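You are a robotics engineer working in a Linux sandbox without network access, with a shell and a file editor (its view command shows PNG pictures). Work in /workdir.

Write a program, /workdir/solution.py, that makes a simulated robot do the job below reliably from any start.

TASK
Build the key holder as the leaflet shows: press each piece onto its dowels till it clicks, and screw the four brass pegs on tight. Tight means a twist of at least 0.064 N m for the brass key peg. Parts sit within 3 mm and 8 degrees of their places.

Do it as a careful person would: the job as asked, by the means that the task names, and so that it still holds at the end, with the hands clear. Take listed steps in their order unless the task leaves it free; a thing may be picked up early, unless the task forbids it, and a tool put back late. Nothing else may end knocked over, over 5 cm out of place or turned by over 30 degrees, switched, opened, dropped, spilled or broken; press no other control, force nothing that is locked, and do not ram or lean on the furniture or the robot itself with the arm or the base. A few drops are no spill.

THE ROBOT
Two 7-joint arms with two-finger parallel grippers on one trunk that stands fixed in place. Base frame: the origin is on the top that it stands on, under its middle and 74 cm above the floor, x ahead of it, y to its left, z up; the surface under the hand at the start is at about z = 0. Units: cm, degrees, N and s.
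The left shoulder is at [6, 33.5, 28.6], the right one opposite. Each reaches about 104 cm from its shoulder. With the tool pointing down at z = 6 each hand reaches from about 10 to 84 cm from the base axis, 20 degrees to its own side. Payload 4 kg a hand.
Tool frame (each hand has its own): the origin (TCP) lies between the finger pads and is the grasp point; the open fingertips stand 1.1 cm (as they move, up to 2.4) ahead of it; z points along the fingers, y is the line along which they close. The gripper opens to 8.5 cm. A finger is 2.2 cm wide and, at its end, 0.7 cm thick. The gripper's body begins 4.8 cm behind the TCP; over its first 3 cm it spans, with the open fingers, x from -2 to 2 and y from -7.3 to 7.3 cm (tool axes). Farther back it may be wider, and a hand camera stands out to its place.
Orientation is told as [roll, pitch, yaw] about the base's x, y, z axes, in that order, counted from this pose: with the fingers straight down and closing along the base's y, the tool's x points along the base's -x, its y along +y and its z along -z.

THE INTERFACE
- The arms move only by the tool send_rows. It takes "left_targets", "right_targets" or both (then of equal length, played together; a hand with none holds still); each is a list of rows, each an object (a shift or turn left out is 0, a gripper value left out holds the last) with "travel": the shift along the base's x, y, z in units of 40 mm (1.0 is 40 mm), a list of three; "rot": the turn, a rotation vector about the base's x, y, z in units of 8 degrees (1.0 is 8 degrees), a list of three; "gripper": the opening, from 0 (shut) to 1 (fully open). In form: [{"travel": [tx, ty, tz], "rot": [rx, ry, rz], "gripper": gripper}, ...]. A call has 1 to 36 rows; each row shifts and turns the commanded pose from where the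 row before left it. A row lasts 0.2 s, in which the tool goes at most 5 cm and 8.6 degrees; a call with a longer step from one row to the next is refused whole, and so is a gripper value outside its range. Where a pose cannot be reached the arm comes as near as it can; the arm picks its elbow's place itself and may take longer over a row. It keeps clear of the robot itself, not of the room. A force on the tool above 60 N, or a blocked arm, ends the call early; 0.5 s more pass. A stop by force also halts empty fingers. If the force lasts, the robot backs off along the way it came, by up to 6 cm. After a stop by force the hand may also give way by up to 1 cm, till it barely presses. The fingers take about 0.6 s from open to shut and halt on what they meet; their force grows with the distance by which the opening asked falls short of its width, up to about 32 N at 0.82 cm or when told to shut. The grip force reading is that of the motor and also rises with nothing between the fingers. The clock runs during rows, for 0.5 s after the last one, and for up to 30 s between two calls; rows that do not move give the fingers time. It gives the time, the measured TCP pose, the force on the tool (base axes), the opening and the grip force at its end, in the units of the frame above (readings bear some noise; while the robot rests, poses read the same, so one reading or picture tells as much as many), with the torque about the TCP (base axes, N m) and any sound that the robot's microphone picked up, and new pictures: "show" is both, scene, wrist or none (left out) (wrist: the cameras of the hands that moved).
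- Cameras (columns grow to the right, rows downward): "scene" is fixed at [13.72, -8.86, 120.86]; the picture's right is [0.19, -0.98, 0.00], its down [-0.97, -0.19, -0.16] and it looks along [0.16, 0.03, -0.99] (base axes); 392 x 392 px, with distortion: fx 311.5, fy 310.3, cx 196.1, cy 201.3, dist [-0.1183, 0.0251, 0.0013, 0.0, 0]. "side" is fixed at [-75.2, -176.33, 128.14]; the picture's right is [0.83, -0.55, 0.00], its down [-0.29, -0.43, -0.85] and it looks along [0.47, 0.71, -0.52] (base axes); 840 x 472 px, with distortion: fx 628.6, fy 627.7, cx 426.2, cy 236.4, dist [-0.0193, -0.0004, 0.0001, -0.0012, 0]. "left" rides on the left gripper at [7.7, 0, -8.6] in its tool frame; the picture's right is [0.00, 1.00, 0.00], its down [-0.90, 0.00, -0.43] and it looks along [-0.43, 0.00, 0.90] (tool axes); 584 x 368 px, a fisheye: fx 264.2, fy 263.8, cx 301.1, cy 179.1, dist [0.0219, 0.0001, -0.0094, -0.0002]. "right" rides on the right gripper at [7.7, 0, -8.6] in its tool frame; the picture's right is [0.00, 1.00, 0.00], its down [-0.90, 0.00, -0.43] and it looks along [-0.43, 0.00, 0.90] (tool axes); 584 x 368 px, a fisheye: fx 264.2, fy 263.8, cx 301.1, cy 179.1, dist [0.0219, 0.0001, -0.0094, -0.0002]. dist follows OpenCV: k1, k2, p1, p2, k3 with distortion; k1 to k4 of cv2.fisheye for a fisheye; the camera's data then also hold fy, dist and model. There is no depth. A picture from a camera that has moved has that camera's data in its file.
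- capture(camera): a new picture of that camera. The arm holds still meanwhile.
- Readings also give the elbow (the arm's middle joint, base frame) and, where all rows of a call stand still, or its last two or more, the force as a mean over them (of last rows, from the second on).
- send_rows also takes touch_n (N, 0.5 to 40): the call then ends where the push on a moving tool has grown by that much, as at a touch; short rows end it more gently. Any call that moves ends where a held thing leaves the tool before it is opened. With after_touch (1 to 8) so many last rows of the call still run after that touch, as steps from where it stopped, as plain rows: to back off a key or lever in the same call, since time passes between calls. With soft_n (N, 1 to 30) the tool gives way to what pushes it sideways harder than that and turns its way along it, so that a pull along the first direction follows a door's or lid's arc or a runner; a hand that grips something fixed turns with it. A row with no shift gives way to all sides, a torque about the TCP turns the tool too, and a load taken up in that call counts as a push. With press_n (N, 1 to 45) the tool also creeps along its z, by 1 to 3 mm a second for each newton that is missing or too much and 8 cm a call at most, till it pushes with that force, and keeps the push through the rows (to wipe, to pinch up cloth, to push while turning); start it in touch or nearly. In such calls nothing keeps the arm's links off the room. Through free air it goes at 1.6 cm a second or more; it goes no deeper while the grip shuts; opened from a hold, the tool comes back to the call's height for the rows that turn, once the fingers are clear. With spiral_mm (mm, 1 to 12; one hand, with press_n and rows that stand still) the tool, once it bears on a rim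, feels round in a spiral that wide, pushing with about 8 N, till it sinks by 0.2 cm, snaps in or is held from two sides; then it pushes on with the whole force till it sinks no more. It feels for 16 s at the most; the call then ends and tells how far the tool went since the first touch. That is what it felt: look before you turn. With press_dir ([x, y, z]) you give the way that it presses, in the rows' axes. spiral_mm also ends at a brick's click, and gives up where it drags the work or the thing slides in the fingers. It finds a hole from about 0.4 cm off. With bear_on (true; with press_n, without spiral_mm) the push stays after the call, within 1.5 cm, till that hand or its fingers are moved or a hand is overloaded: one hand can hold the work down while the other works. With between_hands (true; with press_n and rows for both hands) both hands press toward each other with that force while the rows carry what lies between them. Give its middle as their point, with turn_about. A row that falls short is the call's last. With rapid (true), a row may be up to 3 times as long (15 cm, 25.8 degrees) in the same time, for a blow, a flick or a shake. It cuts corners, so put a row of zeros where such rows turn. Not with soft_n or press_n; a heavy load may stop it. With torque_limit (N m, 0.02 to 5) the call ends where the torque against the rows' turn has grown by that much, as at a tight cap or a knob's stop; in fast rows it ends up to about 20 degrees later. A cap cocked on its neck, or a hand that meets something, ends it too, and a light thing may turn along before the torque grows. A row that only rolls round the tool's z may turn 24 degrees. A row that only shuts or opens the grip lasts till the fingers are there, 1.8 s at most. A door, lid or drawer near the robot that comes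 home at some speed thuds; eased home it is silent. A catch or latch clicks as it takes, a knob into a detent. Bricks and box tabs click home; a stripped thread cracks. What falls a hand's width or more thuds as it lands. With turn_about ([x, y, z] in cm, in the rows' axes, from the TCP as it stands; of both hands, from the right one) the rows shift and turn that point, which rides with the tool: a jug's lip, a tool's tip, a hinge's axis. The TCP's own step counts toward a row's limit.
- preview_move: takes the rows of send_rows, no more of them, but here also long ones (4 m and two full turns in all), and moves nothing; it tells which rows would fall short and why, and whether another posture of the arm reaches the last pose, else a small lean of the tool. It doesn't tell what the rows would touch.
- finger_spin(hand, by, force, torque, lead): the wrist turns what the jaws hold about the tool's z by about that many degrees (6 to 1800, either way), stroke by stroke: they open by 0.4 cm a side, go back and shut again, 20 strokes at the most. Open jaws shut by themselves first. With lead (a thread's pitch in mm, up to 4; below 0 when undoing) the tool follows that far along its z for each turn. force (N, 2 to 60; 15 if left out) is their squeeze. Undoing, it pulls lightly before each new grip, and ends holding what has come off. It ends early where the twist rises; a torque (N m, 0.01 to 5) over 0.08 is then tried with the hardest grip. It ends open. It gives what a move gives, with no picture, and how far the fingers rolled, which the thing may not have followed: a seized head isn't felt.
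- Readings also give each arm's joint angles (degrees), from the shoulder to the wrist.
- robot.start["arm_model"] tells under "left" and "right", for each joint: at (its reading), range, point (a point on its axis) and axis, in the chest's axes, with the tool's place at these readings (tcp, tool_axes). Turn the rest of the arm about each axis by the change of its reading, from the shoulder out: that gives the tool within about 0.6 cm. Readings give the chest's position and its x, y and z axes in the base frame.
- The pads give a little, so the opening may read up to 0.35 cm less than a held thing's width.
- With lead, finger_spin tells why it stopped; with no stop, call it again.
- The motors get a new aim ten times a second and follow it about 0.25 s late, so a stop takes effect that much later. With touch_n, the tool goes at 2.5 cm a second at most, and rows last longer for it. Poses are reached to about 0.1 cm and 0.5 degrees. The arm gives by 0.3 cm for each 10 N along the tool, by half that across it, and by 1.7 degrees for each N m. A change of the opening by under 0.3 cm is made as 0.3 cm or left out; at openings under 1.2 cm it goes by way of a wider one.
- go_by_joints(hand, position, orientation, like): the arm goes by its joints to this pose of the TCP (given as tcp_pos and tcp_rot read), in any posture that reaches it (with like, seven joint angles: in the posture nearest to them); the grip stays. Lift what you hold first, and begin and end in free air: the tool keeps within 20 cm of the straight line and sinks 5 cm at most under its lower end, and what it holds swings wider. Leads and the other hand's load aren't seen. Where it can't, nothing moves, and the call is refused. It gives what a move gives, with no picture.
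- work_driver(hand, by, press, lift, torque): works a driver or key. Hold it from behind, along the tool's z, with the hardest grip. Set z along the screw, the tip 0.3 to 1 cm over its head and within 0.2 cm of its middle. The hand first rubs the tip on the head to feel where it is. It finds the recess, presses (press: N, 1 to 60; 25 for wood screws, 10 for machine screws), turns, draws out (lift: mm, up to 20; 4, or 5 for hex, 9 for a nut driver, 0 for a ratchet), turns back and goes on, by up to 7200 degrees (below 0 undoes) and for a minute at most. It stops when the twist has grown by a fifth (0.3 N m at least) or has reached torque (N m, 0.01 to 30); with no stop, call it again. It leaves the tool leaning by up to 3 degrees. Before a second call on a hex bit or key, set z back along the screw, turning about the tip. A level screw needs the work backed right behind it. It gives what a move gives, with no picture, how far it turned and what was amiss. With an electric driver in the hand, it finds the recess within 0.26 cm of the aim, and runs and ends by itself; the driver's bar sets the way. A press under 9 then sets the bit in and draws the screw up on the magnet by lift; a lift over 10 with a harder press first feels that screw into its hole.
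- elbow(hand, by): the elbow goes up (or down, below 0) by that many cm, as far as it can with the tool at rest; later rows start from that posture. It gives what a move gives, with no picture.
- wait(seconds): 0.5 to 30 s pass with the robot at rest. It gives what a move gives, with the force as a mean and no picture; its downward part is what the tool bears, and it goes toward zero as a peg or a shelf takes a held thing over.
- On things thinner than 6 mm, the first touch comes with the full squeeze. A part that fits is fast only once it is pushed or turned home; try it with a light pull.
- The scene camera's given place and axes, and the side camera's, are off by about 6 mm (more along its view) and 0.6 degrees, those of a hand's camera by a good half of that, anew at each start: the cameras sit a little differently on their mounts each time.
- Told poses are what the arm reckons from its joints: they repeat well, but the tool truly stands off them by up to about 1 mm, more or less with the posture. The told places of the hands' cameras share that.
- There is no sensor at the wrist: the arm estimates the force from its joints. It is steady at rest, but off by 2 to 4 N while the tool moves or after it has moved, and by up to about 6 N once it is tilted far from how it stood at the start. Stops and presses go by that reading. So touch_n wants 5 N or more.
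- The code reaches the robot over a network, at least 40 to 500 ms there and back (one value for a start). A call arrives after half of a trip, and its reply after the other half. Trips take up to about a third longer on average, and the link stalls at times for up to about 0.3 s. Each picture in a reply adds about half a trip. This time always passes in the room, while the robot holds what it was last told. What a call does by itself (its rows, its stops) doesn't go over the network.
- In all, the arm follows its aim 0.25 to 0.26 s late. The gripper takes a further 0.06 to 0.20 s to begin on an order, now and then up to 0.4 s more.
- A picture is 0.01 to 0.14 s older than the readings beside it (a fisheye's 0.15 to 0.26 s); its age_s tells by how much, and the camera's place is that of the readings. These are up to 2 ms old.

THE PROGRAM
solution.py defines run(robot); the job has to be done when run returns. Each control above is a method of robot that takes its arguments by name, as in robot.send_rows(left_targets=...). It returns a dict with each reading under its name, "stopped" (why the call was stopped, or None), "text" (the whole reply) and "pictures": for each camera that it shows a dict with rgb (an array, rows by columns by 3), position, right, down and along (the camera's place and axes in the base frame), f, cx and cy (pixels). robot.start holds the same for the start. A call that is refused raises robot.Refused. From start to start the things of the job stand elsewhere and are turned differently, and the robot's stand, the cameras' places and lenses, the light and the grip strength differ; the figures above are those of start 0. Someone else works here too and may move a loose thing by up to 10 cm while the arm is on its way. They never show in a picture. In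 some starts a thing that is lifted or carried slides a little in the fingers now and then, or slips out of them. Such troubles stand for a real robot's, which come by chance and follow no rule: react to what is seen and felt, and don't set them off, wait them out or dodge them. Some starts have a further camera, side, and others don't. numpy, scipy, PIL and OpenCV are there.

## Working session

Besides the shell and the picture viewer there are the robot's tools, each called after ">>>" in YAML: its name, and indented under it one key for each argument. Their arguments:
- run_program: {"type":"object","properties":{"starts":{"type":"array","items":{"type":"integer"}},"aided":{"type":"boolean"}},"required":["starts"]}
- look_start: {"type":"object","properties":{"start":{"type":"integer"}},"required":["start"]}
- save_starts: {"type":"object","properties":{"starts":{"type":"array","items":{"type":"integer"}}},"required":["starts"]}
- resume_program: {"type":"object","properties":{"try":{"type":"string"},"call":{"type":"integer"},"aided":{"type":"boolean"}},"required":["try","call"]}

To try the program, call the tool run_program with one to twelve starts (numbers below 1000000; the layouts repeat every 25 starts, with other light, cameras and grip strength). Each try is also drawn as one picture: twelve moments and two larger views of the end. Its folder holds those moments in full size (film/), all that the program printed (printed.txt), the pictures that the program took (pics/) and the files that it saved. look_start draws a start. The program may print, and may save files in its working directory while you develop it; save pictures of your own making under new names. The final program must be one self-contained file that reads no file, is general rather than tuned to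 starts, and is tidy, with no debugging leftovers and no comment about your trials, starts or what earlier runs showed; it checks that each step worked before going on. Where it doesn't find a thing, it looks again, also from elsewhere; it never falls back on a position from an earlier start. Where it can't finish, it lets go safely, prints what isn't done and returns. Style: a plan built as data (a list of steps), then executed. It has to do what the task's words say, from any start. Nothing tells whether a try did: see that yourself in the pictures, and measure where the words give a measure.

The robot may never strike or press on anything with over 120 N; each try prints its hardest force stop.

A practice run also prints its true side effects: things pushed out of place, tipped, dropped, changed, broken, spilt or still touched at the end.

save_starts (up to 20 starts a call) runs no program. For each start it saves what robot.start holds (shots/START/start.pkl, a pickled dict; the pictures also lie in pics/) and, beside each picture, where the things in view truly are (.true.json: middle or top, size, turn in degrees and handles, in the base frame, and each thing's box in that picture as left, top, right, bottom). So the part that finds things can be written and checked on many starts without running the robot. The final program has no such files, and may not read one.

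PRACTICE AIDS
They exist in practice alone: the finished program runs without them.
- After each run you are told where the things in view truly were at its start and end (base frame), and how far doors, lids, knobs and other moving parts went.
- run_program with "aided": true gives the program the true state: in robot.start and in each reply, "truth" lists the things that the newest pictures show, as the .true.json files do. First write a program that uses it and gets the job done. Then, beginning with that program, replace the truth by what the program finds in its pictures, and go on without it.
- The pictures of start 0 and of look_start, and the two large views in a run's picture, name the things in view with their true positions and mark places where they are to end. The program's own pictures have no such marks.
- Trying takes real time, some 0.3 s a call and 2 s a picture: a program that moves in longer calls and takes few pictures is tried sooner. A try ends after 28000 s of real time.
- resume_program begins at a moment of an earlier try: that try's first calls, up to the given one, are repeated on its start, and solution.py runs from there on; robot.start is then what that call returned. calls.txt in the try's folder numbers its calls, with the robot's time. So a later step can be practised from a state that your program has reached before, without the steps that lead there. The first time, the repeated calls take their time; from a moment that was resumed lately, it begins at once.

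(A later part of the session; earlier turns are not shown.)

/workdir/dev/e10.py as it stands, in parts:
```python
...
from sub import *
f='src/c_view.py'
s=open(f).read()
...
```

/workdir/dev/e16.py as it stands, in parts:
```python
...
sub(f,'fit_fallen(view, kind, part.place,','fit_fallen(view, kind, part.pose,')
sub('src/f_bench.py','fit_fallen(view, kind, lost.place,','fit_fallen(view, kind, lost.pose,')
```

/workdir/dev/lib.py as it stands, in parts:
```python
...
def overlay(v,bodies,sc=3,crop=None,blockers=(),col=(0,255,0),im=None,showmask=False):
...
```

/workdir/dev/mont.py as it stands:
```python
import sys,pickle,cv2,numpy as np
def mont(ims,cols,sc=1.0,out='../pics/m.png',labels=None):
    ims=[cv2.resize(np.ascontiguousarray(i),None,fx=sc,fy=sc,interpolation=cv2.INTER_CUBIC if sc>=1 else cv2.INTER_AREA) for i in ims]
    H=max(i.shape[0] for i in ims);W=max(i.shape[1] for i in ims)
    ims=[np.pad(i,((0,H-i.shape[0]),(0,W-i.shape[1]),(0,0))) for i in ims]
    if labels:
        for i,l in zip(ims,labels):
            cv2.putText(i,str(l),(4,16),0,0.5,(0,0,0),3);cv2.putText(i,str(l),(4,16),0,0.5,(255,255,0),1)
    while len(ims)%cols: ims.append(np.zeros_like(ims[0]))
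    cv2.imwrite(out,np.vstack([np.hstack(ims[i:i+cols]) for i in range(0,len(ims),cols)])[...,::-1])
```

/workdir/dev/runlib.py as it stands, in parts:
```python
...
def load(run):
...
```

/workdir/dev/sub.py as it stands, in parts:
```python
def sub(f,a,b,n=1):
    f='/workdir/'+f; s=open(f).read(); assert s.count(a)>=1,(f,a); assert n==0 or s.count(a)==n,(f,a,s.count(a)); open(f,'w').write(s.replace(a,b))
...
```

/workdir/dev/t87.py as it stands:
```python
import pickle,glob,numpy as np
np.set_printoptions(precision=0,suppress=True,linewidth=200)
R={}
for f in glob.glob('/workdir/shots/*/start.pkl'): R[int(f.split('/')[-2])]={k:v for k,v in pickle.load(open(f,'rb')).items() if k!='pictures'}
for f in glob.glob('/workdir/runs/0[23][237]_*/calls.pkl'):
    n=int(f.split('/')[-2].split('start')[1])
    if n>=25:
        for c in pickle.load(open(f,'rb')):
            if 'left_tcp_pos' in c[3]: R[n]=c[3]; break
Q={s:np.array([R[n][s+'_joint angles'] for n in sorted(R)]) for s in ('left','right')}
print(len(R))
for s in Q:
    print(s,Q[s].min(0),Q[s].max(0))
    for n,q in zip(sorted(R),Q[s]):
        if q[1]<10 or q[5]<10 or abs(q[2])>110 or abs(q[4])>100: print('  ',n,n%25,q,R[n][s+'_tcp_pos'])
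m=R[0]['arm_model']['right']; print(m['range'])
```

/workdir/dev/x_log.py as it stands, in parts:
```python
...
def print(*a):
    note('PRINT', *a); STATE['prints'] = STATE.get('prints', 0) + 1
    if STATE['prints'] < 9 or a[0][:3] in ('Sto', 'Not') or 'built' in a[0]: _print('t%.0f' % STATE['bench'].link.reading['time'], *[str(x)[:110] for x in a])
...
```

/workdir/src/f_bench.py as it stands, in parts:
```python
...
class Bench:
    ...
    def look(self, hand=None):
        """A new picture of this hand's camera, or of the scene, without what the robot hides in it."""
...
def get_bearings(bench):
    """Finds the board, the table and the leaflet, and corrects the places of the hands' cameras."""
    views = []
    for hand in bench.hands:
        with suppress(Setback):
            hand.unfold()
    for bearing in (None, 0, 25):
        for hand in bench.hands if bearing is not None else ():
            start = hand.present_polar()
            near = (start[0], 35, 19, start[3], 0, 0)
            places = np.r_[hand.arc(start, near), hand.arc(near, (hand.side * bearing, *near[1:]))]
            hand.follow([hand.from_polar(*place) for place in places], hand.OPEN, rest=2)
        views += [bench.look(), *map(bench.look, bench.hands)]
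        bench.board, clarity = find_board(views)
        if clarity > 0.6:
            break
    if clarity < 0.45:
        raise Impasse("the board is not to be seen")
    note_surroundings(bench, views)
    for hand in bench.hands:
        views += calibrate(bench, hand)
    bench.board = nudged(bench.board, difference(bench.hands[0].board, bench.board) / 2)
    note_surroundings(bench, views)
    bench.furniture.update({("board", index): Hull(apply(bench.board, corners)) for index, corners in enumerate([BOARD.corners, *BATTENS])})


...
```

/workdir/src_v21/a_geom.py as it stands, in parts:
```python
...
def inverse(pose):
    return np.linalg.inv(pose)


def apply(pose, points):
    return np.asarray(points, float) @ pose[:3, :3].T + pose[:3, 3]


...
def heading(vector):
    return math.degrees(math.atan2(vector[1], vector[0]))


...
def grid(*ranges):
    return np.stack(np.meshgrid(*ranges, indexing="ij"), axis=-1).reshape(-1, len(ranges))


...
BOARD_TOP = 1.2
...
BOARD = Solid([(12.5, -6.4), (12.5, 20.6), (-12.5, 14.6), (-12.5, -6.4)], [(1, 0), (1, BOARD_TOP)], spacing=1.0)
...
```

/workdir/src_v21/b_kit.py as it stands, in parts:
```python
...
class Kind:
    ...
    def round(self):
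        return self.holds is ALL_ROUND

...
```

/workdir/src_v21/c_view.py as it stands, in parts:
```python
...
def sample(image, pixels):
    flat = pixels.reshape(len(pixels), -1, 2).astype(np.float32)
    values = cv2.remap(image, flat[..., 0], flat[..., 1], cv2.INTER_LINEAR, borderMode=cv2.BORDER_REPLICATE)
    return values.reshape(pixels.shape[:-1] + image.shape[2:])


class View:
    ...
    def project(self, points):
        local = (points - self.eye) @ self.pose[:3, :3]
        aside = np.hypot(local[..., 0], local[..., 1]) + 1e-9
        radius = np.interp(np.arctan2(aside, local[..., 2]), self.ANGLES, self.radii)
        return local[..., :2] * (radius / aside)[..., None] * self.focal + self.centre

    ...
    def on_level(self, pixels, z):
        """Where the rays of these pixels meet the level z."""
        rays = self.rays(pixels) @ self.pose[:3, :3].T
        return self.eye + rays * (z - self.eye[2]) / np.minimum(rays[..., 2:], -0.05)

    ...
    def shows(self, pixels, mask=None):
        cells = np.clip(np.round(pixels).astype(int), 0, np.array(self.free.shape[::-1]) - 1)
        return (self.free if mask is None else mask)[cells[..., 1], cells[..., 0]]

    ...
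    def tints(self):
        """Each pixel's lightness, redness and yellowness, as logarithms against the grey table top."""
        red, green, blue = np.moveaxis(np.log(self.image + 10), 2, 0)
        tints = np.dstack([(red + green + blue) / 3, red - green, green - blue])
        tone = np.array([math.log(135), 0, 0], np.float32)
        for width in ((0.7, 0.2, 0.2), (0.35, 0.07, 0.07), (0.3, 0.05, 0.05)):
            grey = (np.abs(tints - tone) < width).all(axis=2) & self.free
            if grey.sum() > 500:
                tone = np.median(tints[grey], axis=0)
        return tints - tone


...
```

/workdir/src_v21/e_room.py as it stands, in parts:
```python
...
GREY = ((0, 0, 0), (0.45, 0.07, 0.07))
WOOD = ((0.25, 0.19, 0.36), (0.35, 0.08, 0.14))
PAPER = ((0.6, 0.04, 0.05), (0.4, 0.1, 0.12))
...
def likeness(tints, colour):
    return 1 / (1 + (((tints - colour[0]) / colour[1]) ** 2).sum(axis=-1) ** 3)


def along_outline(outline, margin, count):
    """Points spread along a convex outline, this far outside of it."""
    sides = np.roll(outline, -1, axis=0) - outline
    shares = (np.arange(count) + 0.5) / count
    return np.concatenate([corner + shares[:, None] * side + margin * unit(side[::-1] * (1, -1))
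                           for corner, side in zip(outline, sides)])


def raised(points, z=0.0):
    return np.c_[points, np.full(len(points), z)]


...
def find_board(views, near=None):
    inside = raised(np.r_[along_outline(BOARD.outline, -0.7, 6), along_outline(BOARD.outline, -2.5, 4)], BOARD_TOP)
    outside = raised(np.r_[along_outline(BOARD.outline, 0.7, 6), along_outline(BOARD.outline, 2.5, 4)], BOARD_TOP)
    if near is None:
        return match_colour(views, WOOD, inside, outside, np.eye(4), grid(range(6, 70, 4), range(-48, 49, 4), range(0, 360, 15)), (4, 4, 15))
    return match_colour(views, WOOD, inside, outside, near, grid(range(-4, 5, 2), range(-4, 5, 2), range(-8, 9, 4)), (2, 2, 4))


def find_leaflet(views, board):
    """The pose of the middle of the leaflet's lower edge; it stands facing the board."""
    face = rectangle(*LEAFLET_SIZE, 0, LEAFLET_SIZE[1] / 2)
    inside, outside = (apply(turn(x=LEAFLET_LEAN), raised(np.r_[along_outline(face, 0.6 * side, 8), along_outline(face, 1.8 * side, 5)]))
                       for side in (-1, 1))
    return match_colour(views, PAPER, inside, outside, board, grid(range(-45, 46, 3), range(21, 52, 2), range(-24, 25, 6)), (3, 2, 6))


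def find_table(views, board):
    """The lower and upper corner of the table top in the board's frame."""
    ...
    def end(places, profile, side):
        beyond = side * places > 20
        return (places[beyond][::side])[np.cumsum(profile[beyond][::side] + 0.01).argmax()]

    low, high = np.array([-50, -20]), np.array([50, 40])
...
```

View /workdir/pics/m.png

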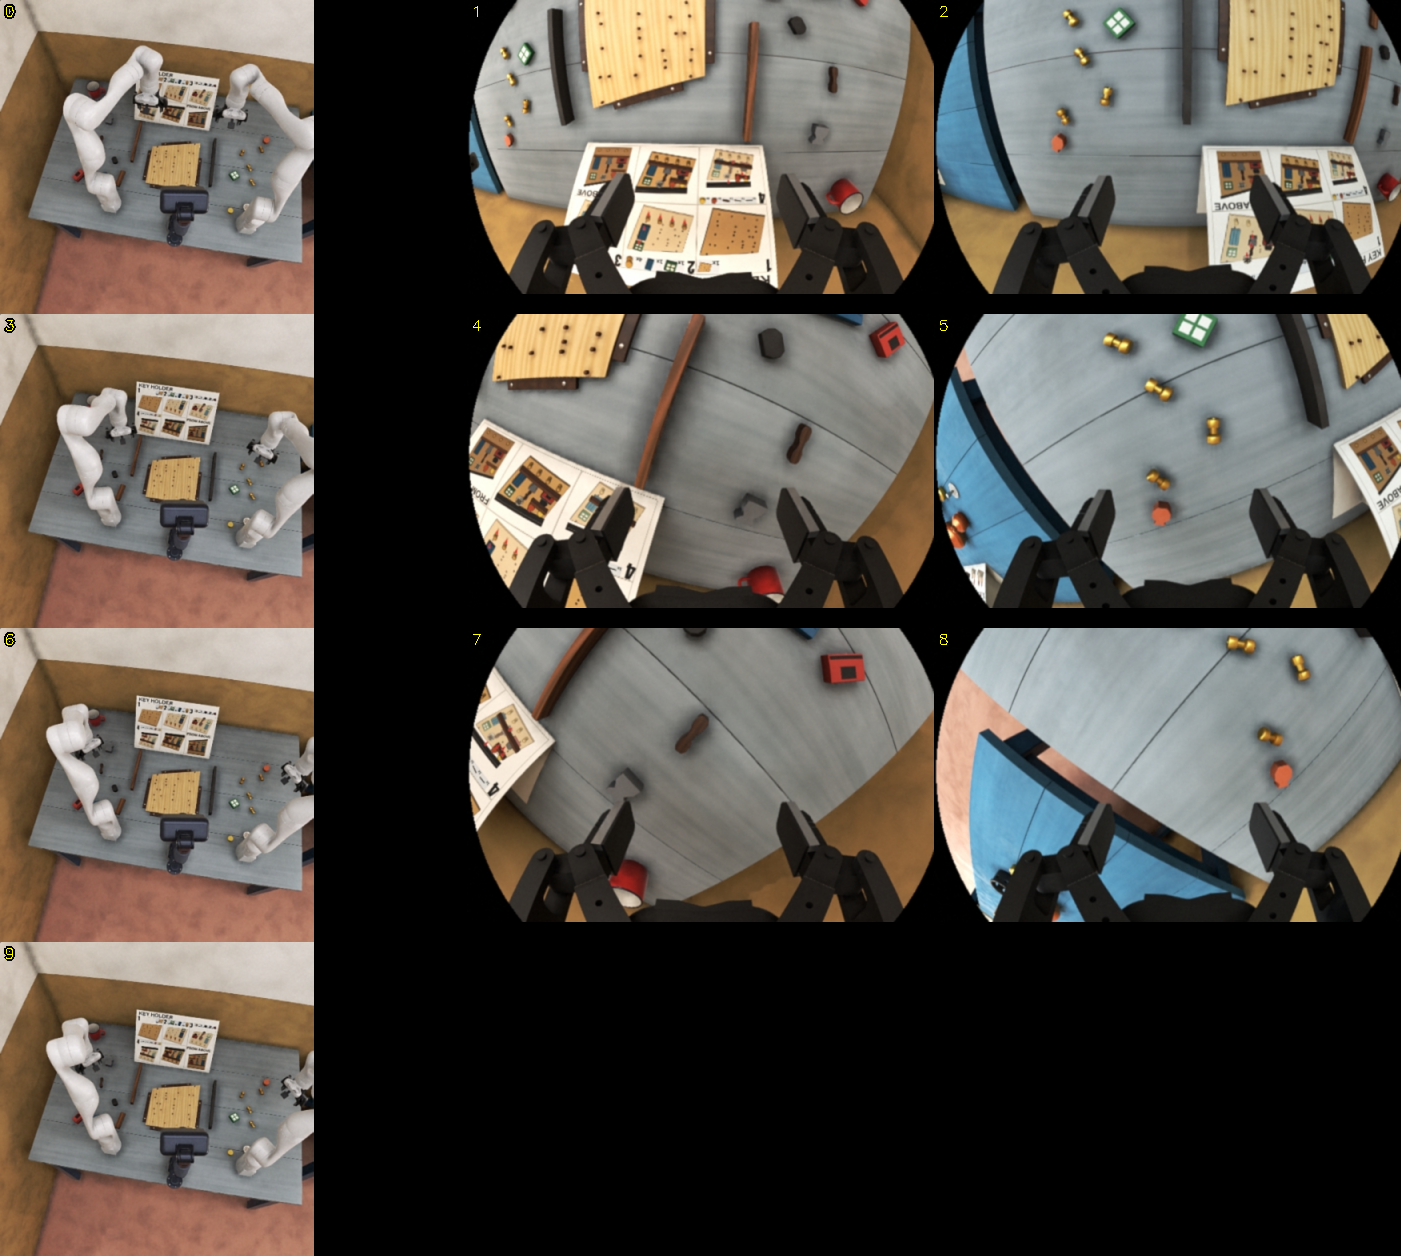

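```bash
cd /workdir/dev; export OMP_NUM_THREADS=1 OPENBLAS_NUM_THREADS=1; cat > t97.py <<'E'
# first views of all starts: tone, board tint, clarity
from runlib import *
import lib
class Rb:
    class Refused(Exception): pass
    def __init__(s,start,pics): s.start=start; s.pics=pics
    def capture(s,camera): return {'pictures':{camera:s.pics[camera]}}
def cases():
    for f in sorted(glob.glob('../shots/*/start.pkl')):
        yield f.split('/')[-2],f,None
    for r in sorted(glob.glob('../runs/027_*')+glob.glob('../runs/03[237-9]_*')+glob.glob('../runs/04*')):
        yield r.split('/')[-1],None,r
def first_views(f,r):
    if f:
        s=pickle.load(open(f,'rb')); b=Bench(Rb(s,s['pictures'])); return [b.look(),*map(b.look,b.hands)]
    b,L,view=load(r.split('/')[-1]); return [view(i) for i in range(3)]
if __name__=='__main__':
    out=[]
    inside = raised(np.r_[along_outline(BOARD.outline, -0.7, 6), along_outline(BOARD.outline, -2.5, 4)], BOARD_TOP)
    for name,f,r in list(cases())[int(sys.argv[1])::2]:
        V=first_views(f,r); P,c=find_board(V); lp,lc=find_leaflet(V,P); tb=find_table(V,P); T=[]
        for v in V:
            px=v.project(apply(P,inside)); ok=v.shows(px)
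            T.append(np.median(sample(v.tints,px[ok][None])[0],axis=0) if ok.sum()>8 else np.full(3,np.nan))
        out.append((name,P,c,inverse(P)@lp,lc,tb,np.array(T)))
    pickle.dump(out,open(f'/tmp/t97_{sys.argv[2]}_{sys.argv[1]}.pkl','wb'))
E
cat > t98.py <<'E'
from runlib import *
O=sum((pickle.load(open(f'/tmp/t97_{sys.argv[1]}_{k}.pkl','rb')) for k in (0,1)),[])
print(len(O),'clarity',np.percentile([o[2] for o in O],[0,5,25,50]),'leaflet',np.percentile([o[4] for o in O],[0,5,25,50]))
T=np.array([o[6] for o in O])
print('scene',np.nanpercentile(T[:,0],[0,5,50,95,100],axis=0).T); print('hands',np.nanpercentile(T[:,1:].reshape(-1,3),[0,5,50,95,100],axis=0).T)
for o in O:
    if o[2]<0.6 or o[4]<0.4 or abs(heading(o[1][:3,0])+90)>4: print(o[0],o[1][:2,3],'%.0f %.2f'%(heading(o[1][:3,0]),o[2]),'leaf %.2f'%o[4],o[3][:2,3],o[6].round(2).tolist())
tb=np.array([np.r_[o[5]] for o in O]); print('table',np.percentile(tb,[0,5,50,95,100],axis=0).T)
E
(timeout 560 python t97.py 0 old & timeout 560 python t97.py 1 old; wait); python t98.py old
```

```text
102 clarity [0.322 0.493 0.728 0.791] leaflet [0.1   0.381 0.492 0.539]
scene [[-0.289  0.057  0.162  0.286  0.387]
 [ 0.145  0.184  0.212  0.234  0.244]
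 [ 0.303  0.334  0.395  0.418  0.426]]
hands [[-0.151  0.09   0.195  0.338  0.428]
 [ 0.061  0.155  0.177  0.202  0.214]
 [ 0.17   0.298  0.356  0.408  0.421]]
10 [32.25 25.  ] -133 0.73 leaf 0.60 [-3.75  33.125] [[0.18000000715255737, 0.20999999344348907, 0.4000000059604645], [0.05999999865889549, 0.20000000298023224, 0.4099999964237213], [0.17000000178813934, 0.1899999976158142, 0.3700000047683716]]
1001 [25.25  0.75] -91 0.32 leaf 0.36 [ 3.938 29.875] [[-0.2800000011920929, 0.15000000596046448, 0.30000001192092896], [0.3400000035762787, 0.1899999976158142, 0.36000001430511475], [0.1599999964237213, 0.20999999344348907, 0.41999998688697815]]
1013 [22.    6.25] -91 0.64 leaf 0.36 [-1.875 28.125] [[0.1599999964237213, 0.20999999344348907, 0.4099999964237213], [0.09000000357627869, 0.1599999964237213, 0.25999999046325684], [0.17000000178813934, 0.17000000178813934, 0.3400000035762787]]
1035 [33.   24.75] -135 0.83 leaf 0.64 [-6.375 32.25 ] [[0.1599999964237213, 0.2199999988079071, 0.41999998688697815], [0.12999999523162842, 0.20000000298023224, 0.41999998688697815], [0.18000000715255737, 0.1899999976158142, 0.3799999952316284]]
16 [36.5  -4.25] 101 0.42 leaf 0.10 [-33.     22.625] [[nan, nan, nan], [0.29, 0.18, 0.33], [0.09, 0.19, 0.39]]
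7 [26.   20.75] -89 0.72 leaf 0.38 [ 0.    28.125] [[0.1899999976158142, 0.2199999988079071, 0.36000001430511475], [0.23000000417232513, 0.1899999976158142, 0.3400000035762787], [0.14000000059604645, 0.20999999344348907, 0.4099999964237213]]
1010 [32.5  25.25] -133 0.75 leaf 0.60 [-5.25 32.5 ] [[0.18000000715255737, 0.23000000417232513, 0.4000000059604645], [0.07999999821186066, 0.20999999344348907, 0.41999998688697815], [0.20999999344348907, 0.20000000298023224, 0.4000000059604645]]
1016 [25.25 -3.75] -90 0.49 leaf 0.40 [ 5.25 28.75] [[0.09000000357627869, 0.20999999344348907, 0.3700000047683716], [0.3199999928474426, 0.1599999964237213, 0.30000001192092896], [0.09000000357627869, 0.1899999976158142, 0.3799999952316284]]
1026 [25.25  2.  ] -91 0.41 leaf 0.61 [ 4.5  30.25] [[nan, nan, nan], [0.34, 0.18, 0.33], [0.13, 0.2, 0.42]]
1028 [25.75  5.75] -89 0.38 leaf 0.35 [-4.312 30.   ] [[-0.28999999165534973, 0.14000000059604645, 0.33000001311302185], [0.3100000023841858, 0.1599999964237213, 0.3199999928474426], [0.11999999731779099, 0.18000000715255737, 0.3799999952316284]]
13 [20.    5.75] -89 0.57 leaf 0.56 [-0.75  30.625] [[0.23000000417232513, 0.20999999344348907, 0.38999998569488525], [0.4300000071525574, 0.17000000178813934, 0.3100000023841858], [0.20999999344348907, 0.1899999976158142, 0.38999998569488525]]
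6 [26.5   5.75] -90 0.78 leaf 0.40 [-8.625 33.125] [[0.14000000059604645, 0.1899999976158142, 0.38999998569488525], [0.18000000715255737, 0.15000000596046448, 0.2800000011920929], [0.12999999523162842, 0.17000000178813934, 0.33000001311302185]]
8 [25.25 -8.5 ] -92 0.57 leaf 0.64 [-1.875 28.5  ] [[nan, nan, nan], [0.31, 0.16, 0.31], [0.07, 0.19, 0.4]]
032_start35 [32.5 25. ] -132 0.74 leaf 0.64 [-4.875 33.   ] [[nan, nan, nan], [0.1, 0.21, 0.42], [0.18, 0.2, 0.4]]
037_start53 [25.25  6.  ] -90 0.38 leaf 0.42 [-4.5  29.75] [[-0.27000001072883606, 0.1599999964237213, 0.36000001430511475], [0.25999999046325684, 0.15000000596046448, 0.3400000035762787], [0.14000000059604645, 0.1899999976158142, 0.4000000059604645]]
037_start72 [16.75 -3.  ] -90 0.76 leaf 0.36 [-1.5   30.125] [[0.1, 0.21, 0.39], [-0.15, 0.15, 0.17], [nan, nan, nan]]
table [[-90.   -68.   -67.   -65.   -64.  ]
 [-35.   -34.   -33.   -32.   -31.  ]
 [ 64.    66.    67.    68.95  71.  ]
 [ 43.    46.    51.    53.    54.  ]]
```

```bash
cd /workdir; python - <<'E'
import sys; sys.path.insert(0,'dev')
from sub import sub
sub('src/c_view.py','''        tone = np.array([math.log(135), 0, 0], np.float32)
''','''        tone = np.array([math.log(135), 0, 0], np.float32)
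        below = self.free & (np.linalg.norm((self.on_level(self.pixels, 0) - self.eye)[..., :2], axis=2) < 60)
''')
sub('src/c_view.py','.all(axis=2) & self.free\n','.all(axis=2) & below\n')
sub('src/e_room.py','WOOD = ((0.25, 0.19, 0.36), (0.35, 0.08, 0.14))','WOOD = ((0.2, 0.19, 0.36), (0.45, 0.08, 0.14))')
E
cd dev; export OMP_NUM_THREADS=1 OPENBLAS_NUM_THREADS=1; sed -i "s/o\[6\].round(2).tolist())/o[6].ravel())/; s/^tb=.*/tb=np.array([np.r_[o[5]] for o in O]); print('table',np.percentile(tb,[0,5,50,95,100],axis=0).T); print([(o[0],t) for o,t in zip(O,tb) if (np.abs(t-np.median(tb,axis=0))>6).any()])/" t98.py; (timeout 560 python t97.py 0 new & timeout 560 python t97.py 1 new; wait); python t98.py new
```

```text
102 clarity [0.416 0.646 0.741 0.804] leaflet [0.164 0.397 0.498 0.536]
scene [[0.007 0.057 0.147 0.3   0.474]
 [0.171 0.195 0.215 0.237 0.249]
 [0.301 0.342 0.398 0.422 0.431]]
hands [[-0.094  0.086  0.187  0.354  0.436]
 [ 0.056  0.154  0.178  0.202  0.219]
 [ 0.176  0.298  0.357  0.411  0.421]]
10 [32.25 25.  ] -133 0.78 leaf 0.60 [-3.75 33.  ] [0.219 0.207 0.402 0.055 0.202 0.408 0.18  0.186 0.369]
1013 [22.    6.25] -91 0.65 leaf 0.36 [-1.875 28.125] [0.126 0.214 0.414 0.092 0.16  0.264 0.169 0.173 0.342]
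1035 [33.25 24.75] -136 0.88 leaf 0.67 [-6.75 32.  ] [0.197 0.216 0.41  0.115 0.201 0.411 0.179 0.197 0.379]
16 [36.5  -4.25] 101 0.44 leaf 0.16 [-26.062  21.   ] [  nan   nan   nan 0.304 0.179 0.331 0.094 0.194 0.387]
7 [26.   20.75] -89 0.73 leaf 0.39 [ 0.    28.125] [0.107 0.223 0.366 0.235 0.191 0.338 0.134 0.213 0.411]
1010 [32.5  25.25] -133 0.77 leaf 0.60 [-4.875 33.   ] [0.114 0.238 0.401 0.078 0.214 0.421 0.227 0.198 0.398]
1016 [25.25 -3.75] -90 0.49 leaf 0.37 [ 5.062 29.125] [0.007 0.21  0.37  0.341 0.162 0.303 0.089 0.186 0.376]
1026 [25.25  2.  ] -91 0.42 leaf 0.61 [ 4.5  30.25] [  nan   nan   nan 0.356 0.178 0.334 0.129 0.201 0.415]
13 [20.25  6.25] -92 0.58 leaf 0.56 [-1.688 30.375] [0.261 0.212 0.371 0.436 0.165 0.31  0.227 0.189 0.376]
6 [26.5   5.75] -90 0.81 leaf 0.40 [-8.625 33.125] [0.142 0.195 0.391 0.182 0.154 0.281 0.128 0.166 0.335]
8 [25.25 -8.5 ] -92 0.59 leaf 0.63 [-1.875 28.5  ] [  nan   nan   nan 0.326 0.158 0.313 0.065 0.186 0.399]
032_start35 [32.75 25.  ] -133 0.79 leaf 0.63 [-5.25 32.75] [  nan   nan   nan 0.101 0.219 0.419 0.186 0.205 0.399]
037_start72 [16.75 -3.  ] -91 0.81 leaf 0.37 [-2.062 30.125] [ 0.11   0.211  0.394 -0.082  0.17   0.176    nan    nan    nan]
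table [[-90.   -68.   -67.   -65.   -64.  ]
 [-37.   -34.   -33.   -32.05 -32.  ]
 [ 64.    66.    67.    68.    71.  ]
 [ 43.    46.    51.    53.    54.  ]]
[('0', array([-67., -33.,  66.,  44.])), ('1021', array([-67., -33.,  67.,  43.])), ('1010', array([-66., -32.,  67.,  44.])), ('033_start47', array([-90., -34.,  67.,  46.]))]
```

```bash
cd /workdir/dev; export OMP_NUM_THREADS=1 OPENBLAS_NUM_THREADS=1; grep -h " board " ../runs/027*/notes.txt ../runs/03[2367]*/notes.txt | grep -o "(array.*\]))" | sed 's/array//g; s/[]().[]//g' | awk '{printf "%s | ", $0}'; echo; cat > t99.py <<'E'
from t97 import *
V=first_views(None,'../runs/033_start47'); P,c=find_board(V)
xs, ys = np.arange(-90, 90.1, 1.0), np.arange(-60, 75.1, 1.0)
world = apply(P, raised(grid(xs, ys))); ims=[overlay(v,[],sc=1) for v in V]
for view in V:
    pixels = view.project(world)
    tints = sample(view.tints, pixels.reshape(len(xs), len(ys), 2))
    coloured = np.linalg.norm(tints[..., 1:], axis=2) > 0.25
    vt=view.shows(pixels).reshape(coloured.shape) * (likeness(tints, GREY) - coloured)
    ims.append(cv2.resize(np.dstack([(128+127*vt.T[::-1]).astype(np.uint8)]*3),None,fx=2.7,fy=2.7,interpolation=0))
mont(ims,3,0.8)
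E
python t99.py
```

```text
-66, -34, 68, 50 | -67, -33, 67, 50 | -66, -34, 67, 50 | -66, -34, 67, 52 | -67, -33, 67, 48 | -66, -34, 67, 52 | -67, -33, 67, 52 | -67, -35, 67, 53 | -66, -33, 67, 52 | -66, -33, 68, 48 | -67, -33, 67, 48 | -66, -33, 67, 52 | -67, -33, 68, 50 | -66, -34, 68, 51 | -66, -33, 67, 52 | -66, -34, 67, 48 | -66, -33, 68, 46 | -66, -32, 66, 47 | -66, -34, 68, 53 | -67, -33, 66, 52 | -66, -35, 67, 46 | -66, -34, 67, 46 | -66, -34, 67, 50 | -68, -33, 67, 50 | -67, -34, 67, 46 | -67, -35, 67, 48 | -67, -34, 68, 51 | -67, -34, 67, 44 | -67, -33, 67, 49 | -66, -34, 66, 45 | -65, -33, 68, 53 | -67, -33, 67, 54 | -66, -34, 68, 52 | -66, -34, 67, 52 | -67, -34, 68, 45 | -67, -32, 67, 50 | 
```

View /workdir/pics/m.png

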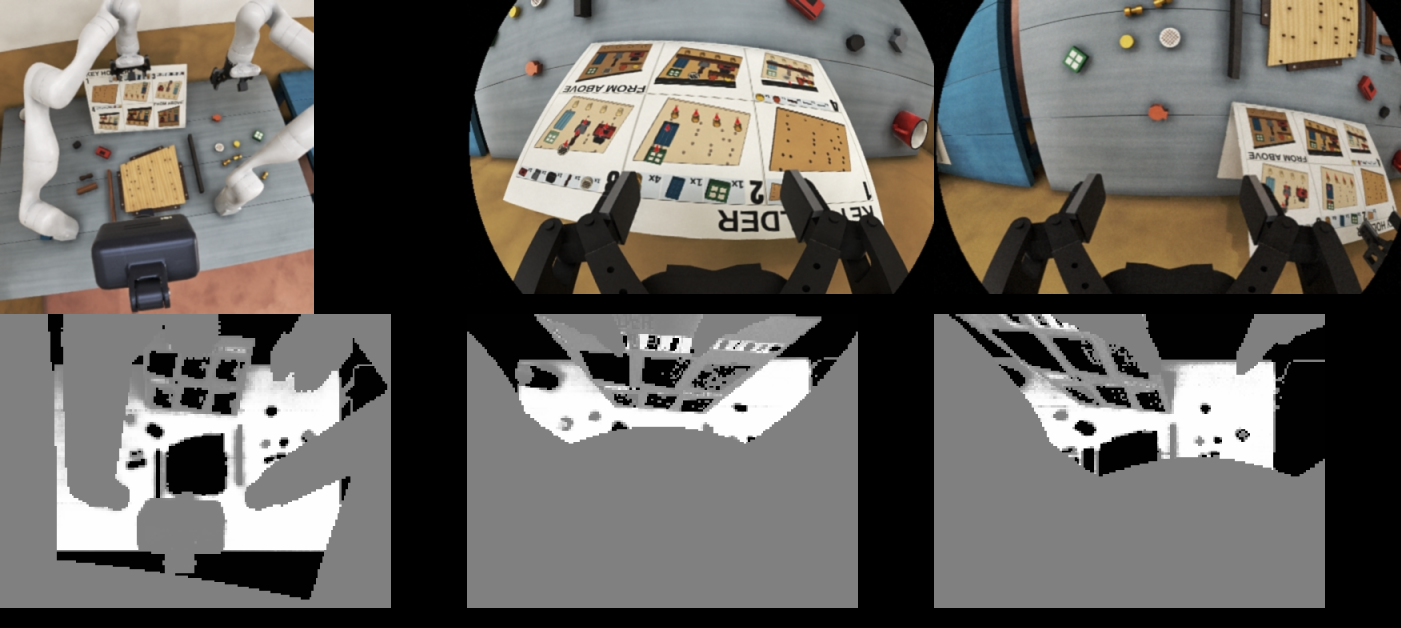

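```bash
cd /workdir; python - <<'E'
import sys; sys.path.insert(0,'dev')
from sub import sub
sub('src/e_room.py','''        beyond = side * places > 20
        return (places[beyond][::side])[np.cumsum(profile[beyond][::side] + 0.01).argmax()]
''','''        """Where something else is seen, but not far beyond where the table is."""
        beyond = side * places > 20
        surely, perhaps = (np.cumsum(profile[beyond][::side] + bias).argmax() for bias in (-0.01, 0.01))
        return places[beyond][::side][min(perhaps, surely + 8)]
''')
sub('src/f_bench.py','    if clarity < 0.45:\n','    if clarity < 0.3:\n')
E
cd dev; export OMP_NUM_THREADS=1 OPENBLAS_NUM_THREADS=1; (timeout 560 python t97.py 0 new & timeout 560 python t97.py 1 new; wait); python t98.py new | tail -6; for r in 1008 54 55 56 57 70; do grep -h -B2 "Looking from" ../runs/037_start$r/notes.txt | cut -c1-200 | tail -3; done
```

```text
037_start72 [16.75 -3.  ] -91 0.81 leaf 0.37 [-2.062 30.125] [ 0.11   0.211  0.394 -0.082  0.17   0.176    nan    nan    nan]
table [[-74.   -68.   -67.   -65.   -64.  ]
 [-37.   -34.   -33.   -32.05 -32.  ]
 [ 64.    66.    67.    68.    71.  ]
 [ 43.    46.    51.    53.    54.  ]]
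[('0', array([-67., -33.,  66.,  44.])), ('1021', array([-67., -33.,  67.,  43.])), ('16', array([-68., -37.,  68.,  43.])), ('1010', array([-66., -32.,  67.,  44.])), ('033_start47', array([-74., -34.,  67.,  46.]))]
  46 c26 p9 board [25.48 -8.92] -90.43457655706978 (array([-67., -34.]), array([68., 51.])) [array([ 0.25,  0.26,  0.37, -0.14, -0.49, -0.21]), array([0.22, 0.08, 0.38, 0.13, 0.39, 0.25])]
 109 c55 p17 PRINT Looking from elsewhere: the right hand finds no free way.
  33 c25 p9 board [25.51  6.04] -89.89218046281209 (array([-65., -33.]), array([68., 53.])) [array([ 0.11,  0.23, -0.13, -0.16,  0.16, -0.04]), array([-0.59,  0.15,  0.27, -0.11,  0.15,  0.09])]
  41 c30 p10 PRINT Looking from elsewhere: the right hand finds no free way.
  40 c26 p9 board [25.45 20.95] -89.88293351483837 (array([-67., -33.]), array([67., 54.])) [array([-0.07, -0.19, -0.18,  0.48, -0.07, -0.09]), array([-0.26,  0.07,  0.39,  0.12,  0.18,  0.02])]
 102 c62 p19 PRINT Looking from elsewhere: the left hand finds no free way.
  37 c25 p9 board [25.52  6.  ] -89.70471459514147 (array([-66., -34.]), array([68., 52.])) [array([ 0.18,  0.1 , -0.28, -0.35, -0.44, -0.23]), array([-0.06,  0.14,  0.39,  0.34,  0.36,  0.15])]
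 111 c66 p20 PRINT Looking from elsewhere: the left hand finds no free way.
  49 c26 p9 board [25.46 20.98] -89.97859007916017 (array([-66., -34.]), array([67., 52.])) [array([-0.03,  0.25, -0.47,  0.43, -0.11, -0.06]), array([-0.2 , -0.  , -0.26,  0.29,  0.14,  0.02])]
  88 c45 p14 PRINT Looking from elsewhere: the left hand finds no free way.
  36 c25 p9 board [25.46  5.96] -90.2095841970064 (array([-67., -34.]), array([68., 45.])) [array([ 0.32, -0.09,  0.63, -0.06, -0.3 , -0.25]), array([-0.14,  0.13,  0.45, -0.01,  0.09,  0.13])]
  69 c40 p12 PRINT Looking from elsewhere: the right hand finds no free way.
```

>>> save_starts:
  starts: [2000,2001,2002,2003,2004,2005,2006,2007,2008,2009,2010,2011,2012,2013,2014,2015,2016,2017,2018,2019]

```text
shots/2000: start.pkl, pics/000_scene.true.json, pics/000_right.true.json, pics/000_left.true.json, pics/000_side.true.json
shots/2001: start.pkl, pics/000_scene.true.json, pics/000_right.true.json, pics/000_left.true.json, pics/000_side.true.json
shots/2002: start.pkl, pics/000_scene.true.json, pics/000_right.true.json, pics/000_left.true.json, pics/000_side.true.json
shots/2003: start.pkl, pics/000_scene.true.json, pics/000_right.true.json, pics/000_left.true.json, pics/000_side.true.json
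shots/2004: start.pkl, pics/000_scene.true.json, pics/000_right.true.json, pics/000_left.true.json, pics/000_side.true.json
shots/2005: start.pkl, pics/000_scene.true.json, pics/000_right.true.json, pics/000_left.true.json, pics/000_side.true.json
shots/2006: start.pkl, pics/000_scene.true.json, pics/000_right.true.json, pics/000_left.true.json, pics/000_side.true.json
shots/2007: start.pkl, pics/000_scene.true.json, pics/000_right.true.json, pics/000_left.true.json, pics/000_side.true.json
shots/2008: start.pkl, pics/000_scene.true.json, pics/000_right.true.json, pics/000_left.true.json, pics/000_side.true.json
shots/2009: start.pkl, pics/000_scene.true.json, pics/000_right.true.json, pics/000_left.true.json, pics/000_side.true.json
shots/2010: start.pkl, pics/000_scene.true.json, pics/000_right.true.json, pics/000_left.true.json, pics/000_side.true.json
shots/2011: start.pkl, pics/000_scene.true.json, pics/000_right.true.json, pics/000_left.true.json, pics/000_side.true.json
shots/2012: start.pkl, pics/000_scene.true.json, pics/000_right.true.json, pics/000_left.true.json, pics/000_side.true.json
shots/2013: start.pkl, pics/000_scene.true.json, pics/000_right.true.json, pics/000_left.true.json, pics/000_side.true.json
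shots/2014: start.pkl, pics/000_scene.true.json, pics/000_right.true.json, pics/000_left.true.json, pics/000_side.true.json
shots/2015: start.pkl, pics/000_scene.true.json, pics/000_right.true.json, pics/000_left.true.json, pics/000_side.true.json
shots/2016: start.pkl, pics/000_scene.true.json, pics/000_right.true.json, pics/000_left.true.json, pics/000_side.true.json
shots/2017: start.pkl, pics/000_scene.true.json, pics/000_right.true.json, pics/000_left.true.json, pics/000_side.true.json
shots/2018: start.pkl, pics/000_scene.true.json, pics/000_right.true.json, pics/000_left.true.json, pics/000_side.true.json
shots/2019: start.pkl, pics/000_scene.true.json, pics/000_right.true.json, pics/000_left.true.json, pics/000_side.true.json
```

>>> save_starts:
  starts: [2020,2021,2022,2023,2024,2025,2026,2027,2028,2029,2030,2031,2032,2033,2034,2035,2036,2037,2038,2039]

```text
shots/2020: start.pkl, pics/000_scene.true.json, pics/000_right.true.json, pics/000_left.true.json, pics/000_side.true.json
shots/2021: start.pkl, pics/000_scene.true.json, pics/000_right.true.json, pics/000_left.true.json, pics/000_side.true.json
shots/2022: start.pkl, pics/000_scene.true.json, pics/000_right.true.json, pics/000_left.true.json, pics/000_side.true.json
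shots/2023: start.pkl, pics/000_scene.true.json, pics/000_right.true.json, pics/000_left.true.json, pics/000_side.true.json
shots/2024: start.pkl, pics/000_scene.true.json, pics/000_right.true.json, pics/000_left.true.json, pics/000_side.true.json
shots/2025: start.pkl, pics/000_scene.true.json, pics/000_right.true.json, pics/000_left.true.json, pics/000_side.true.json
shots/2026: start.pkl, pics/000_scene.true.json, pics/000_right.true.json, pics/000_left.true.json, pics/000_side.true.json
shots/2027: start.pkl, pics/000_scene.true.json, pics/000_right.true.json, pics/000_left.true.json, pics/000_side.true.json
shots/2028: start.pkl, pics/000_scene.true.json, pics/000_right.true.json, pics/000_left.true.json, pics/000_side.true.json
shots/2029: start.pkl, pics/000_scene.true.json, pics/000_right.true.json, pics/000_left.true.json, pics/000_side.true.json
shots/2030: start.pkl, pics/000_scene.true.json, pics/000_right.true.json, pics/000_left.true.json, pics/000_side.true.json
shots/2031: start.pkl, pics/000_scene.true.json, pics/000_right.true.json, pics/000_left.true.json, pics/000_side.true.json
shots/2032: start.pkl, pics/000_scene.true.json, pics/000_right.true.json, pics/000_left.true.json, pics/000_side.true.json
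shots/2033: start.pkl, pics/000_scene.true.json, pics/000_right.true.json, pics/000_left.true.json, pics/000_side.true.json
shots/2034: start.pkl, pics/000_scene.true.json, pics/000_right.true.json, pics/000_left.true.json, pics/000_side.true.json
shots/2035: start.pkl, pics/000_scene.true.json, pics/000_right.true.json, pics/000_left.true.json, pics/000_side.true.json
shots/2036: start.pkl, pics/000_scene.true.json, pics/000_right.true.json, pics/000_left.true.json, pics/000_side.true.json
shots/2037: start.pkl, pics/000_scene.true.json, pics/000_right.true.json, pics/000_left.true.json, pics/000_side.true.json
shots/2038: start.pkl, pics/000_scene.true.json, pics/000_right.true.json, pics/000_left.true.json, pics/000_side.true.json
shots/2039: start.pkl, pics/000_scene.true.json, pics/000_right.true.json, pics/000_left.true.json, pics/000_side.true.json
```

>>> save_starts:
  starts: [2040,2041,2042,2043,2044,2045,2046,2047,2048,2049,2050,2051,2052,2053,2054,2055,2056,2057,2058,2059]

```text
shots/2040: start.pkl, pics/000_scene.true.json, pics/000_right.true.json, pics/000_left.true.json, pics/000_side.true.json
shots/2041: start.pkl, pics/000_scene.true.json, pics/000_right.true.json, pics/000_left.true.json, pics/000_side.true.json
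shots/2042: start.pkl, pics/000_scene.true.json, pics/000_right.true.json, pics/000_left.true.json, pics/000_side.true.json
shots/2043: start.pkl, pics/000_scene.true.json, pics/000_right.true.json, pics/000_left.true.json, pics/000_side.true.json
shots/2044: start.pkl, pics/000_scene.true.json, pics/000_right.true.json, pics/000_left.true.json, pics/000_side.true.json
shots/2045: start.pkl, pics/000_scene.true.json, pics/000_right.true.json, pics/000_left.true.json, pics/000_side.true.json
shots/2046: start.pkl, pics/000_scene.true.json, pics/000_right.true.json, pics/000_left.true.json, pics/000_side.true.json
shots/2047: start.pkl, pics/000_scene.true.json, pics/000_right.true.json, pics/000_left.true.json, pics/000_side.true.json
shots/2048: start.pkl, pics/000_scene.true.json, pics/000_right.true.json, pics/000_left.true.json, pics/000_side.true.json
shots/2049: start.pkl, pics/000_scene.true.json, pics/000_right.true.json, pics/000_left.true.json, pics/000_side.true.json
shots/2050: start.pkl, pics/000_scene.true.json, pics/000_right.true.json, pics/000_left.true.json, pics/000_side.true.json
shots/2051: start.pkl, pics/000_scene.true.json, pics/000_right.true.json, pics/000_left.true.json, pics/000_side.true.json
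shots/2052: start.pkl, pics/000_scene.true.json, pics/000_right.true.json, pics/000_left.true.json, pics/000_side.true.json
shots/2053: start.pkl, pics/000_scene.true.json, pics/000_right.true.json, pics/000_left.true.json, pics/000_side.true.json
shots/2054: start.pkl, pics/000_scene.true.json, pics/000_right.true.json, pics/000_left.true.json, pics/000_side.true.json
shots/2055: start.pkl, pics/000_scene.true.json, pics/000_right.true.json, pics/000_left.true.json, pics/000_side.true.json
shots/2056: start.pkl, pics/000_scene.true.json, pics/000_right.true.json, pics/000_left.true.json, pics/000_side.true.json
shots/2057: start.pkl, pics/000_scene.true.json, pics/000_right.true.json, pics/000_left.true.json, pics/000_side.true.json
shots/2058: start.pkl, pics/000_scene.true.json, pics/000_right.true.json, pics/000_left.true.json, pics/000_side.true.json
shots/2059: start.pkl, pics/000_scene.true.json, pics/000_right.true.json, pics/000_left.true.json, pics/000_side.true.json
```

>>> save_starts:
  starts: [2060,2061,2062,2063,2064,2065,2066,2067,2068,2069,2070,2071,2072,2073,2074,2075,2076,2077,2078,2079]

```text
shots/2060: start.pkl, pics/000_scene.true.json, pics/000_right.true.json, pics/000_left.true.json, pics/000_side.true.json
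shots/2061: start.pkl, pics/000_scene.true.json, pics/000_right.true.json, pics/000_left.true.json, pics/000_side.true.json
shots/2062: start.pkl, pics/000_scene.true.json, pics/000_right.true.json, pics/000_left.true.json, pics/000_side.true.json
shots/2063: start.pkl, pics/000_scene.true.json, pics/000_right.true.json, pics/000_left.true.json, pics/000_side.true.json
shots/2064: start.pkl, pics/000_scene.true.json, pics/000_right.true.json, pics/000_left.true.json, pics/000_side.true.json
shots/2065: start.pkl, pics/000_scene.true.json, pics/000_right.true.json, pics/000_left.true.json, pics/000_side.true.json
shots/2066: start.pkl, pics/000_scene.true.json, pics/000_right.true.json, pics/000_left.true.json, pics/000_side.true.json
shots/2067: start.pkl, pics/000_scene.true.json, pics/000_right.true.json, pics/000_left.true.json, pics/000_side.true.json
shots/2068: start.pkl, pics/000_scene.true.json, pics/000_right.true.json, pics/000_left.true.json, pics/000_side.true.json
shots/2069: start.pkl, pics/000_scene.true.json, pics/000_right.true.json, pics/000_left.true.json, pics/000_side.true.json
shots/2070: start.pkl, pics/000_scene.true.json, pics/000_right.true.json, pics/000_left.true.json, pics/000_side.true.json
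shots/2071: start.pkl, pics/000_scene.true.json, pics/000_right.true.json, pics/000_left.true.json, pics/000_side.true.json
shots/2072: start.pkl, pics/000_scene.true.json, pics/000_right.true.json, pics/000_left.true.json, pics/000_side.true.json
shots/2073: start.pkl, pics/000_scene.true.json, pics/000_right.true.json, pics/000_left.true.json, pics/000_side.true.json
shots/2074: start.pkl, pics/000_scene.true.json, pics/000_right.true.json, pics/000_left.true.json, pics/000_side.true.json
shots/2075: start.pkl, pics/000_scene.true.json, pics/000_right.true.json, pics/000_left.true.json, pics/000_side.true.json
shots/2076: start.pkl, pics/000_scene.true.json, pics/000_right.true.json, pics/000_left.true.json, pics/000_side.true.json
shots/2077: start.pkl, pics/000_scene.true.json, pics/000_right.true.json, pics/000_left.true.json, pics/000_side.true.json
shots/2078: start.pkl, pics/000_scene.true.json, pics/000_right.true.json, pics/000_left.true.json, pics/000_side.true.json
shots/2079: start.pkl, pics/000_scene.true.json, pics/000_right.true.json, pics/000_left.true.json, pics/000_side.true.json
```

>>> save_starts:
  starts: [2080,2081,2082,2083,2084,2085,2086,2087,2088,2089,2090,2091,2092,2093,2094,2095,2096,2097,2098,2099]

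```text
shots/2080: start.pkl, pics/000_scene.true.json, pics/000_right.true.json, pics/000_left.true.json, pics/000_side.true.json
shots/2081: start.pkl, pics/000_scene.true.json, pics/000_right.true.json, pics/000_left.true.json, pics/000_side.true.json
shots/2082: start.pkl, pics/000_scene.true.json, pics/000_right.true.json, pics/000_left.true.json, pics/000_side.true.json
shots/2083: start.pkl, pics/000_scene.true.json, pics/000_right.true.json, pics/000_left.true.json, pics/000_side.true.json
shots/2084: start.pkl, pics/000_scene.true.json, pics/000_right.true.json, pics/000_left.true.json, pics/000_side.true.json
shots/2085: start.pkl, pics/000_scene.true.json, pics/000_right.true.json, pics/000_left.true.json, pics/000_side.true.json
shots/2086: start.pkl, pics/000_scene.true.json, pics/000_right.true.json, pics/000_left.true.json, pics/000_side.true.json
shots/2087: start.pkl, pics/000_scene.true.json, pics/000_right.true.json, pics/000_left.true.json, pics/000_side.true.json
shots/2088: start.pkl, pics/000_scene.true.json, pics/000_right.true.json, pics/000_left.true.json, pics/000_side.true.json
shots/2089: start.pkl, pics/000_scene.true.json, pics/000_right.true.json, pics/000_left.true.json, pics/000_side.true.json
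shots/2090: start.pkl, pics/000_scene.true.json, pics/000_right.true.json, pics/000_left.true.json, pics/000_side.true.json
shots/2091: start.pkl, pics/000_scene.true.json, pics/000_right.true.json, pics/000_left.true.json, pics/000_side.true.json
shots/2092: start.pkl, pics/000_scene.true.json, pics/000_right.true.json, pics/000_left.true.json, pics/000_side.true.json
shots/2093: start.pkl, pics/000_scene.true.json, pics/000_right.true.json, pics/000_left.true.json, pics/000_side.true.json
shots/2094: start.pkl, pics/000_scene.true.json, pics/000_right.true.json, pics/000_left.true.json, pics/000_side.true.json
shots/2095: start.pkl, pics/000_scene.true.json, pics/000_right.true.json, pics/000_left.true.json, pics/000_side.true.json
shots/2096: start.pkl, pics/000_scene.true.json, pics/000_right.true.json, pics/000_left.true.json, pics/000_side.true.json
shots/2097: start.pkl, pics/000_scene.true.json, pics/000_right.true.json, pics/000_left.true.json, pics/000_side.true.json
shots/2098: start.pkl, pics/000_scene.true.json, pics/000_right.true.json, pics/000_left.true.json, pics/000_side.true.json
shots/2099: start.pkl, pics/000_scene.true.json, pics/000_right.true.json, pics/000_left.true.json, pics/000_side.true.json
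```

```bash
cd /workdir/dev; export OMP_NUM_THREADS=1 OPENBLAS_NUM_THREADS=1; (timeout 570 python t97.py 0 new & timeout 570 python t97.py 1 new; wait); cat > t100.py <<'E'
from runlib import *
O=sum((pickle.load(open(f'/tmp/t97_new_{k}.pkl','rb')) for k in (0,1)),[])
num=lambda o:int(o[0].split('start')[-1])
print(len(O),'clarity',np.percentile([o[2] for o in O],[0,5,25,50]),'leaflet',np.percentile([o[4] for o in O],[0,2,5,25,50]))
for lay in range(25):
    G=[o for o in O if num(o)%25==lay]
    B=np.array([[*o[1][:2,3],heading(o[1][:3,0])] for o in G]); Lf=np.array([[*o[3][:2,3],heading(o[3][:3,0])] for o in G]); T=np.array([np.r_[o[5]] for o in G])
    for o,b,l,t in zip(G,B,Lf,T):
        db,dl,dt=b-np.median(B,0),l-np.median(Lf,0),t-np.median(T,0)
        if (np.abs(db)>(2,2,5)).any() or (np.abs(dl)>(3,3,5)).any() or (np.abs(dt)>6).any() or o[4]<0.33: print(o[0],'c %.2f l %.2f'%(o[2],o[4]),db.round(1),dl.round(1),dt)
E
python t100.py; cd ..; python dev/t87.py
```

```text
202 clarity [0.416 0.586 0.73  0.79 ] leaflet [0.164 0.369 0.401 0.486 0.535]
2029 c 0.84 l 0.46 [ 0.8 -0.5 -0.9] [0.  0.9 5.3] [-1. -1. -1. -4.]
2083 c 0.62 l 0.47 [ 0.  -0.5  0.9] [ 0. -0.  0.] [-1.  0.  1. -7.]
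2010 c 0.73 l 0.42 [ 0.8  0.  -1.9] [-0.4  0.4  5.4] [-0.5  1.  -1.   0. ]
1010 c 0.77 l 0.60 [-0.2  0.2  0.9] [0.8 0.4 1.3] [ 0.5  1.  -1.  -8. ]
2086 c 0.81 l 0.42 [0.5 0.5 0. ] [0.1 0.5 5.2] [-1.  0.  1.  0.]
16 c 0.44 l 0.16 [ 10.8  -0.5 191.2] [-31.1  -8.   13.5] [-1. -3.  1. -5.]
2091 c 0.65 l 0.48 [-2.5 -1.5  0.9] [-0.7  1.5 -2.2] [ 0.  0. -1.  4.]
2017 c 0.69 l 0.53 [-0.2 -0.5  0.9] [ 0.   0.  -0.8] [  0.   1.  22. -18.]
2072 c 0.75 l 0.32 [0.5 2.  0. ] [ 1.6 -0.1 -0.2] [ 0.5  0.   2.  -1. ]
033_start47 c 0.79 l 0.50 [-0.8  0.   0. ] [0.1 0.6 0.6] [-7.5 -1.   0.  -2. ]
200
left [ -44.    6.  -88.   40.  -26.   45. -160.] [ 65.  42.  71. 117.  35.  99. 158.]
   55 5 [   5.    9.   38.   98.   -6.   74. -146.] [38.62, 49.38, 30.61]
   2030 5 [   8.    6.   28.   94.   -3.   81. -160.] [40.07, 43.12, 34.48]
   2038 13 [  42.    9.   71.   99.   -9.   78. -149.] [38.75, 44.17, 32.35]
   2057 7 [ -10.    6.   24.   96.   -2.   78. -146.] [36.63, 51.28, 32.71]
right [ -68.  -40. -105.   58.  -37.   41. -156.] [116.  44.  82. 126.  45.  94. 153.]
   47 22 [115. -38.  75.  96.  37.  94. 140.] [41.33, -35.39, 33.81]
   2000 0 [116. -40.  76.  98.  39.  92. 138.] [41.46, -35.14, 31.97]
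   2016 16 [110. -36.  75.  96.  34.  94. 144.] [40.18, -36.63, 34.46]
[[-175.0, 175.0], [-126.0, 126.0], [-175.0, 175.0], [2.0, 145.0], [-175.0, 175.0], [-117.0, 117.0], [-175.0, 175.0]]
```

```bash
cd /workdir/dev; export OMP_NUM_THREADS=1 OPENBLAS_NUM_THREADS=1; sed -i "s#first_views(None,'../runs/033_start47')#first_views('../shots/%s/start.pkl'%sys.argv[1],None)#" t99.py; python t99.py 2017
```

```text
(no output)
```

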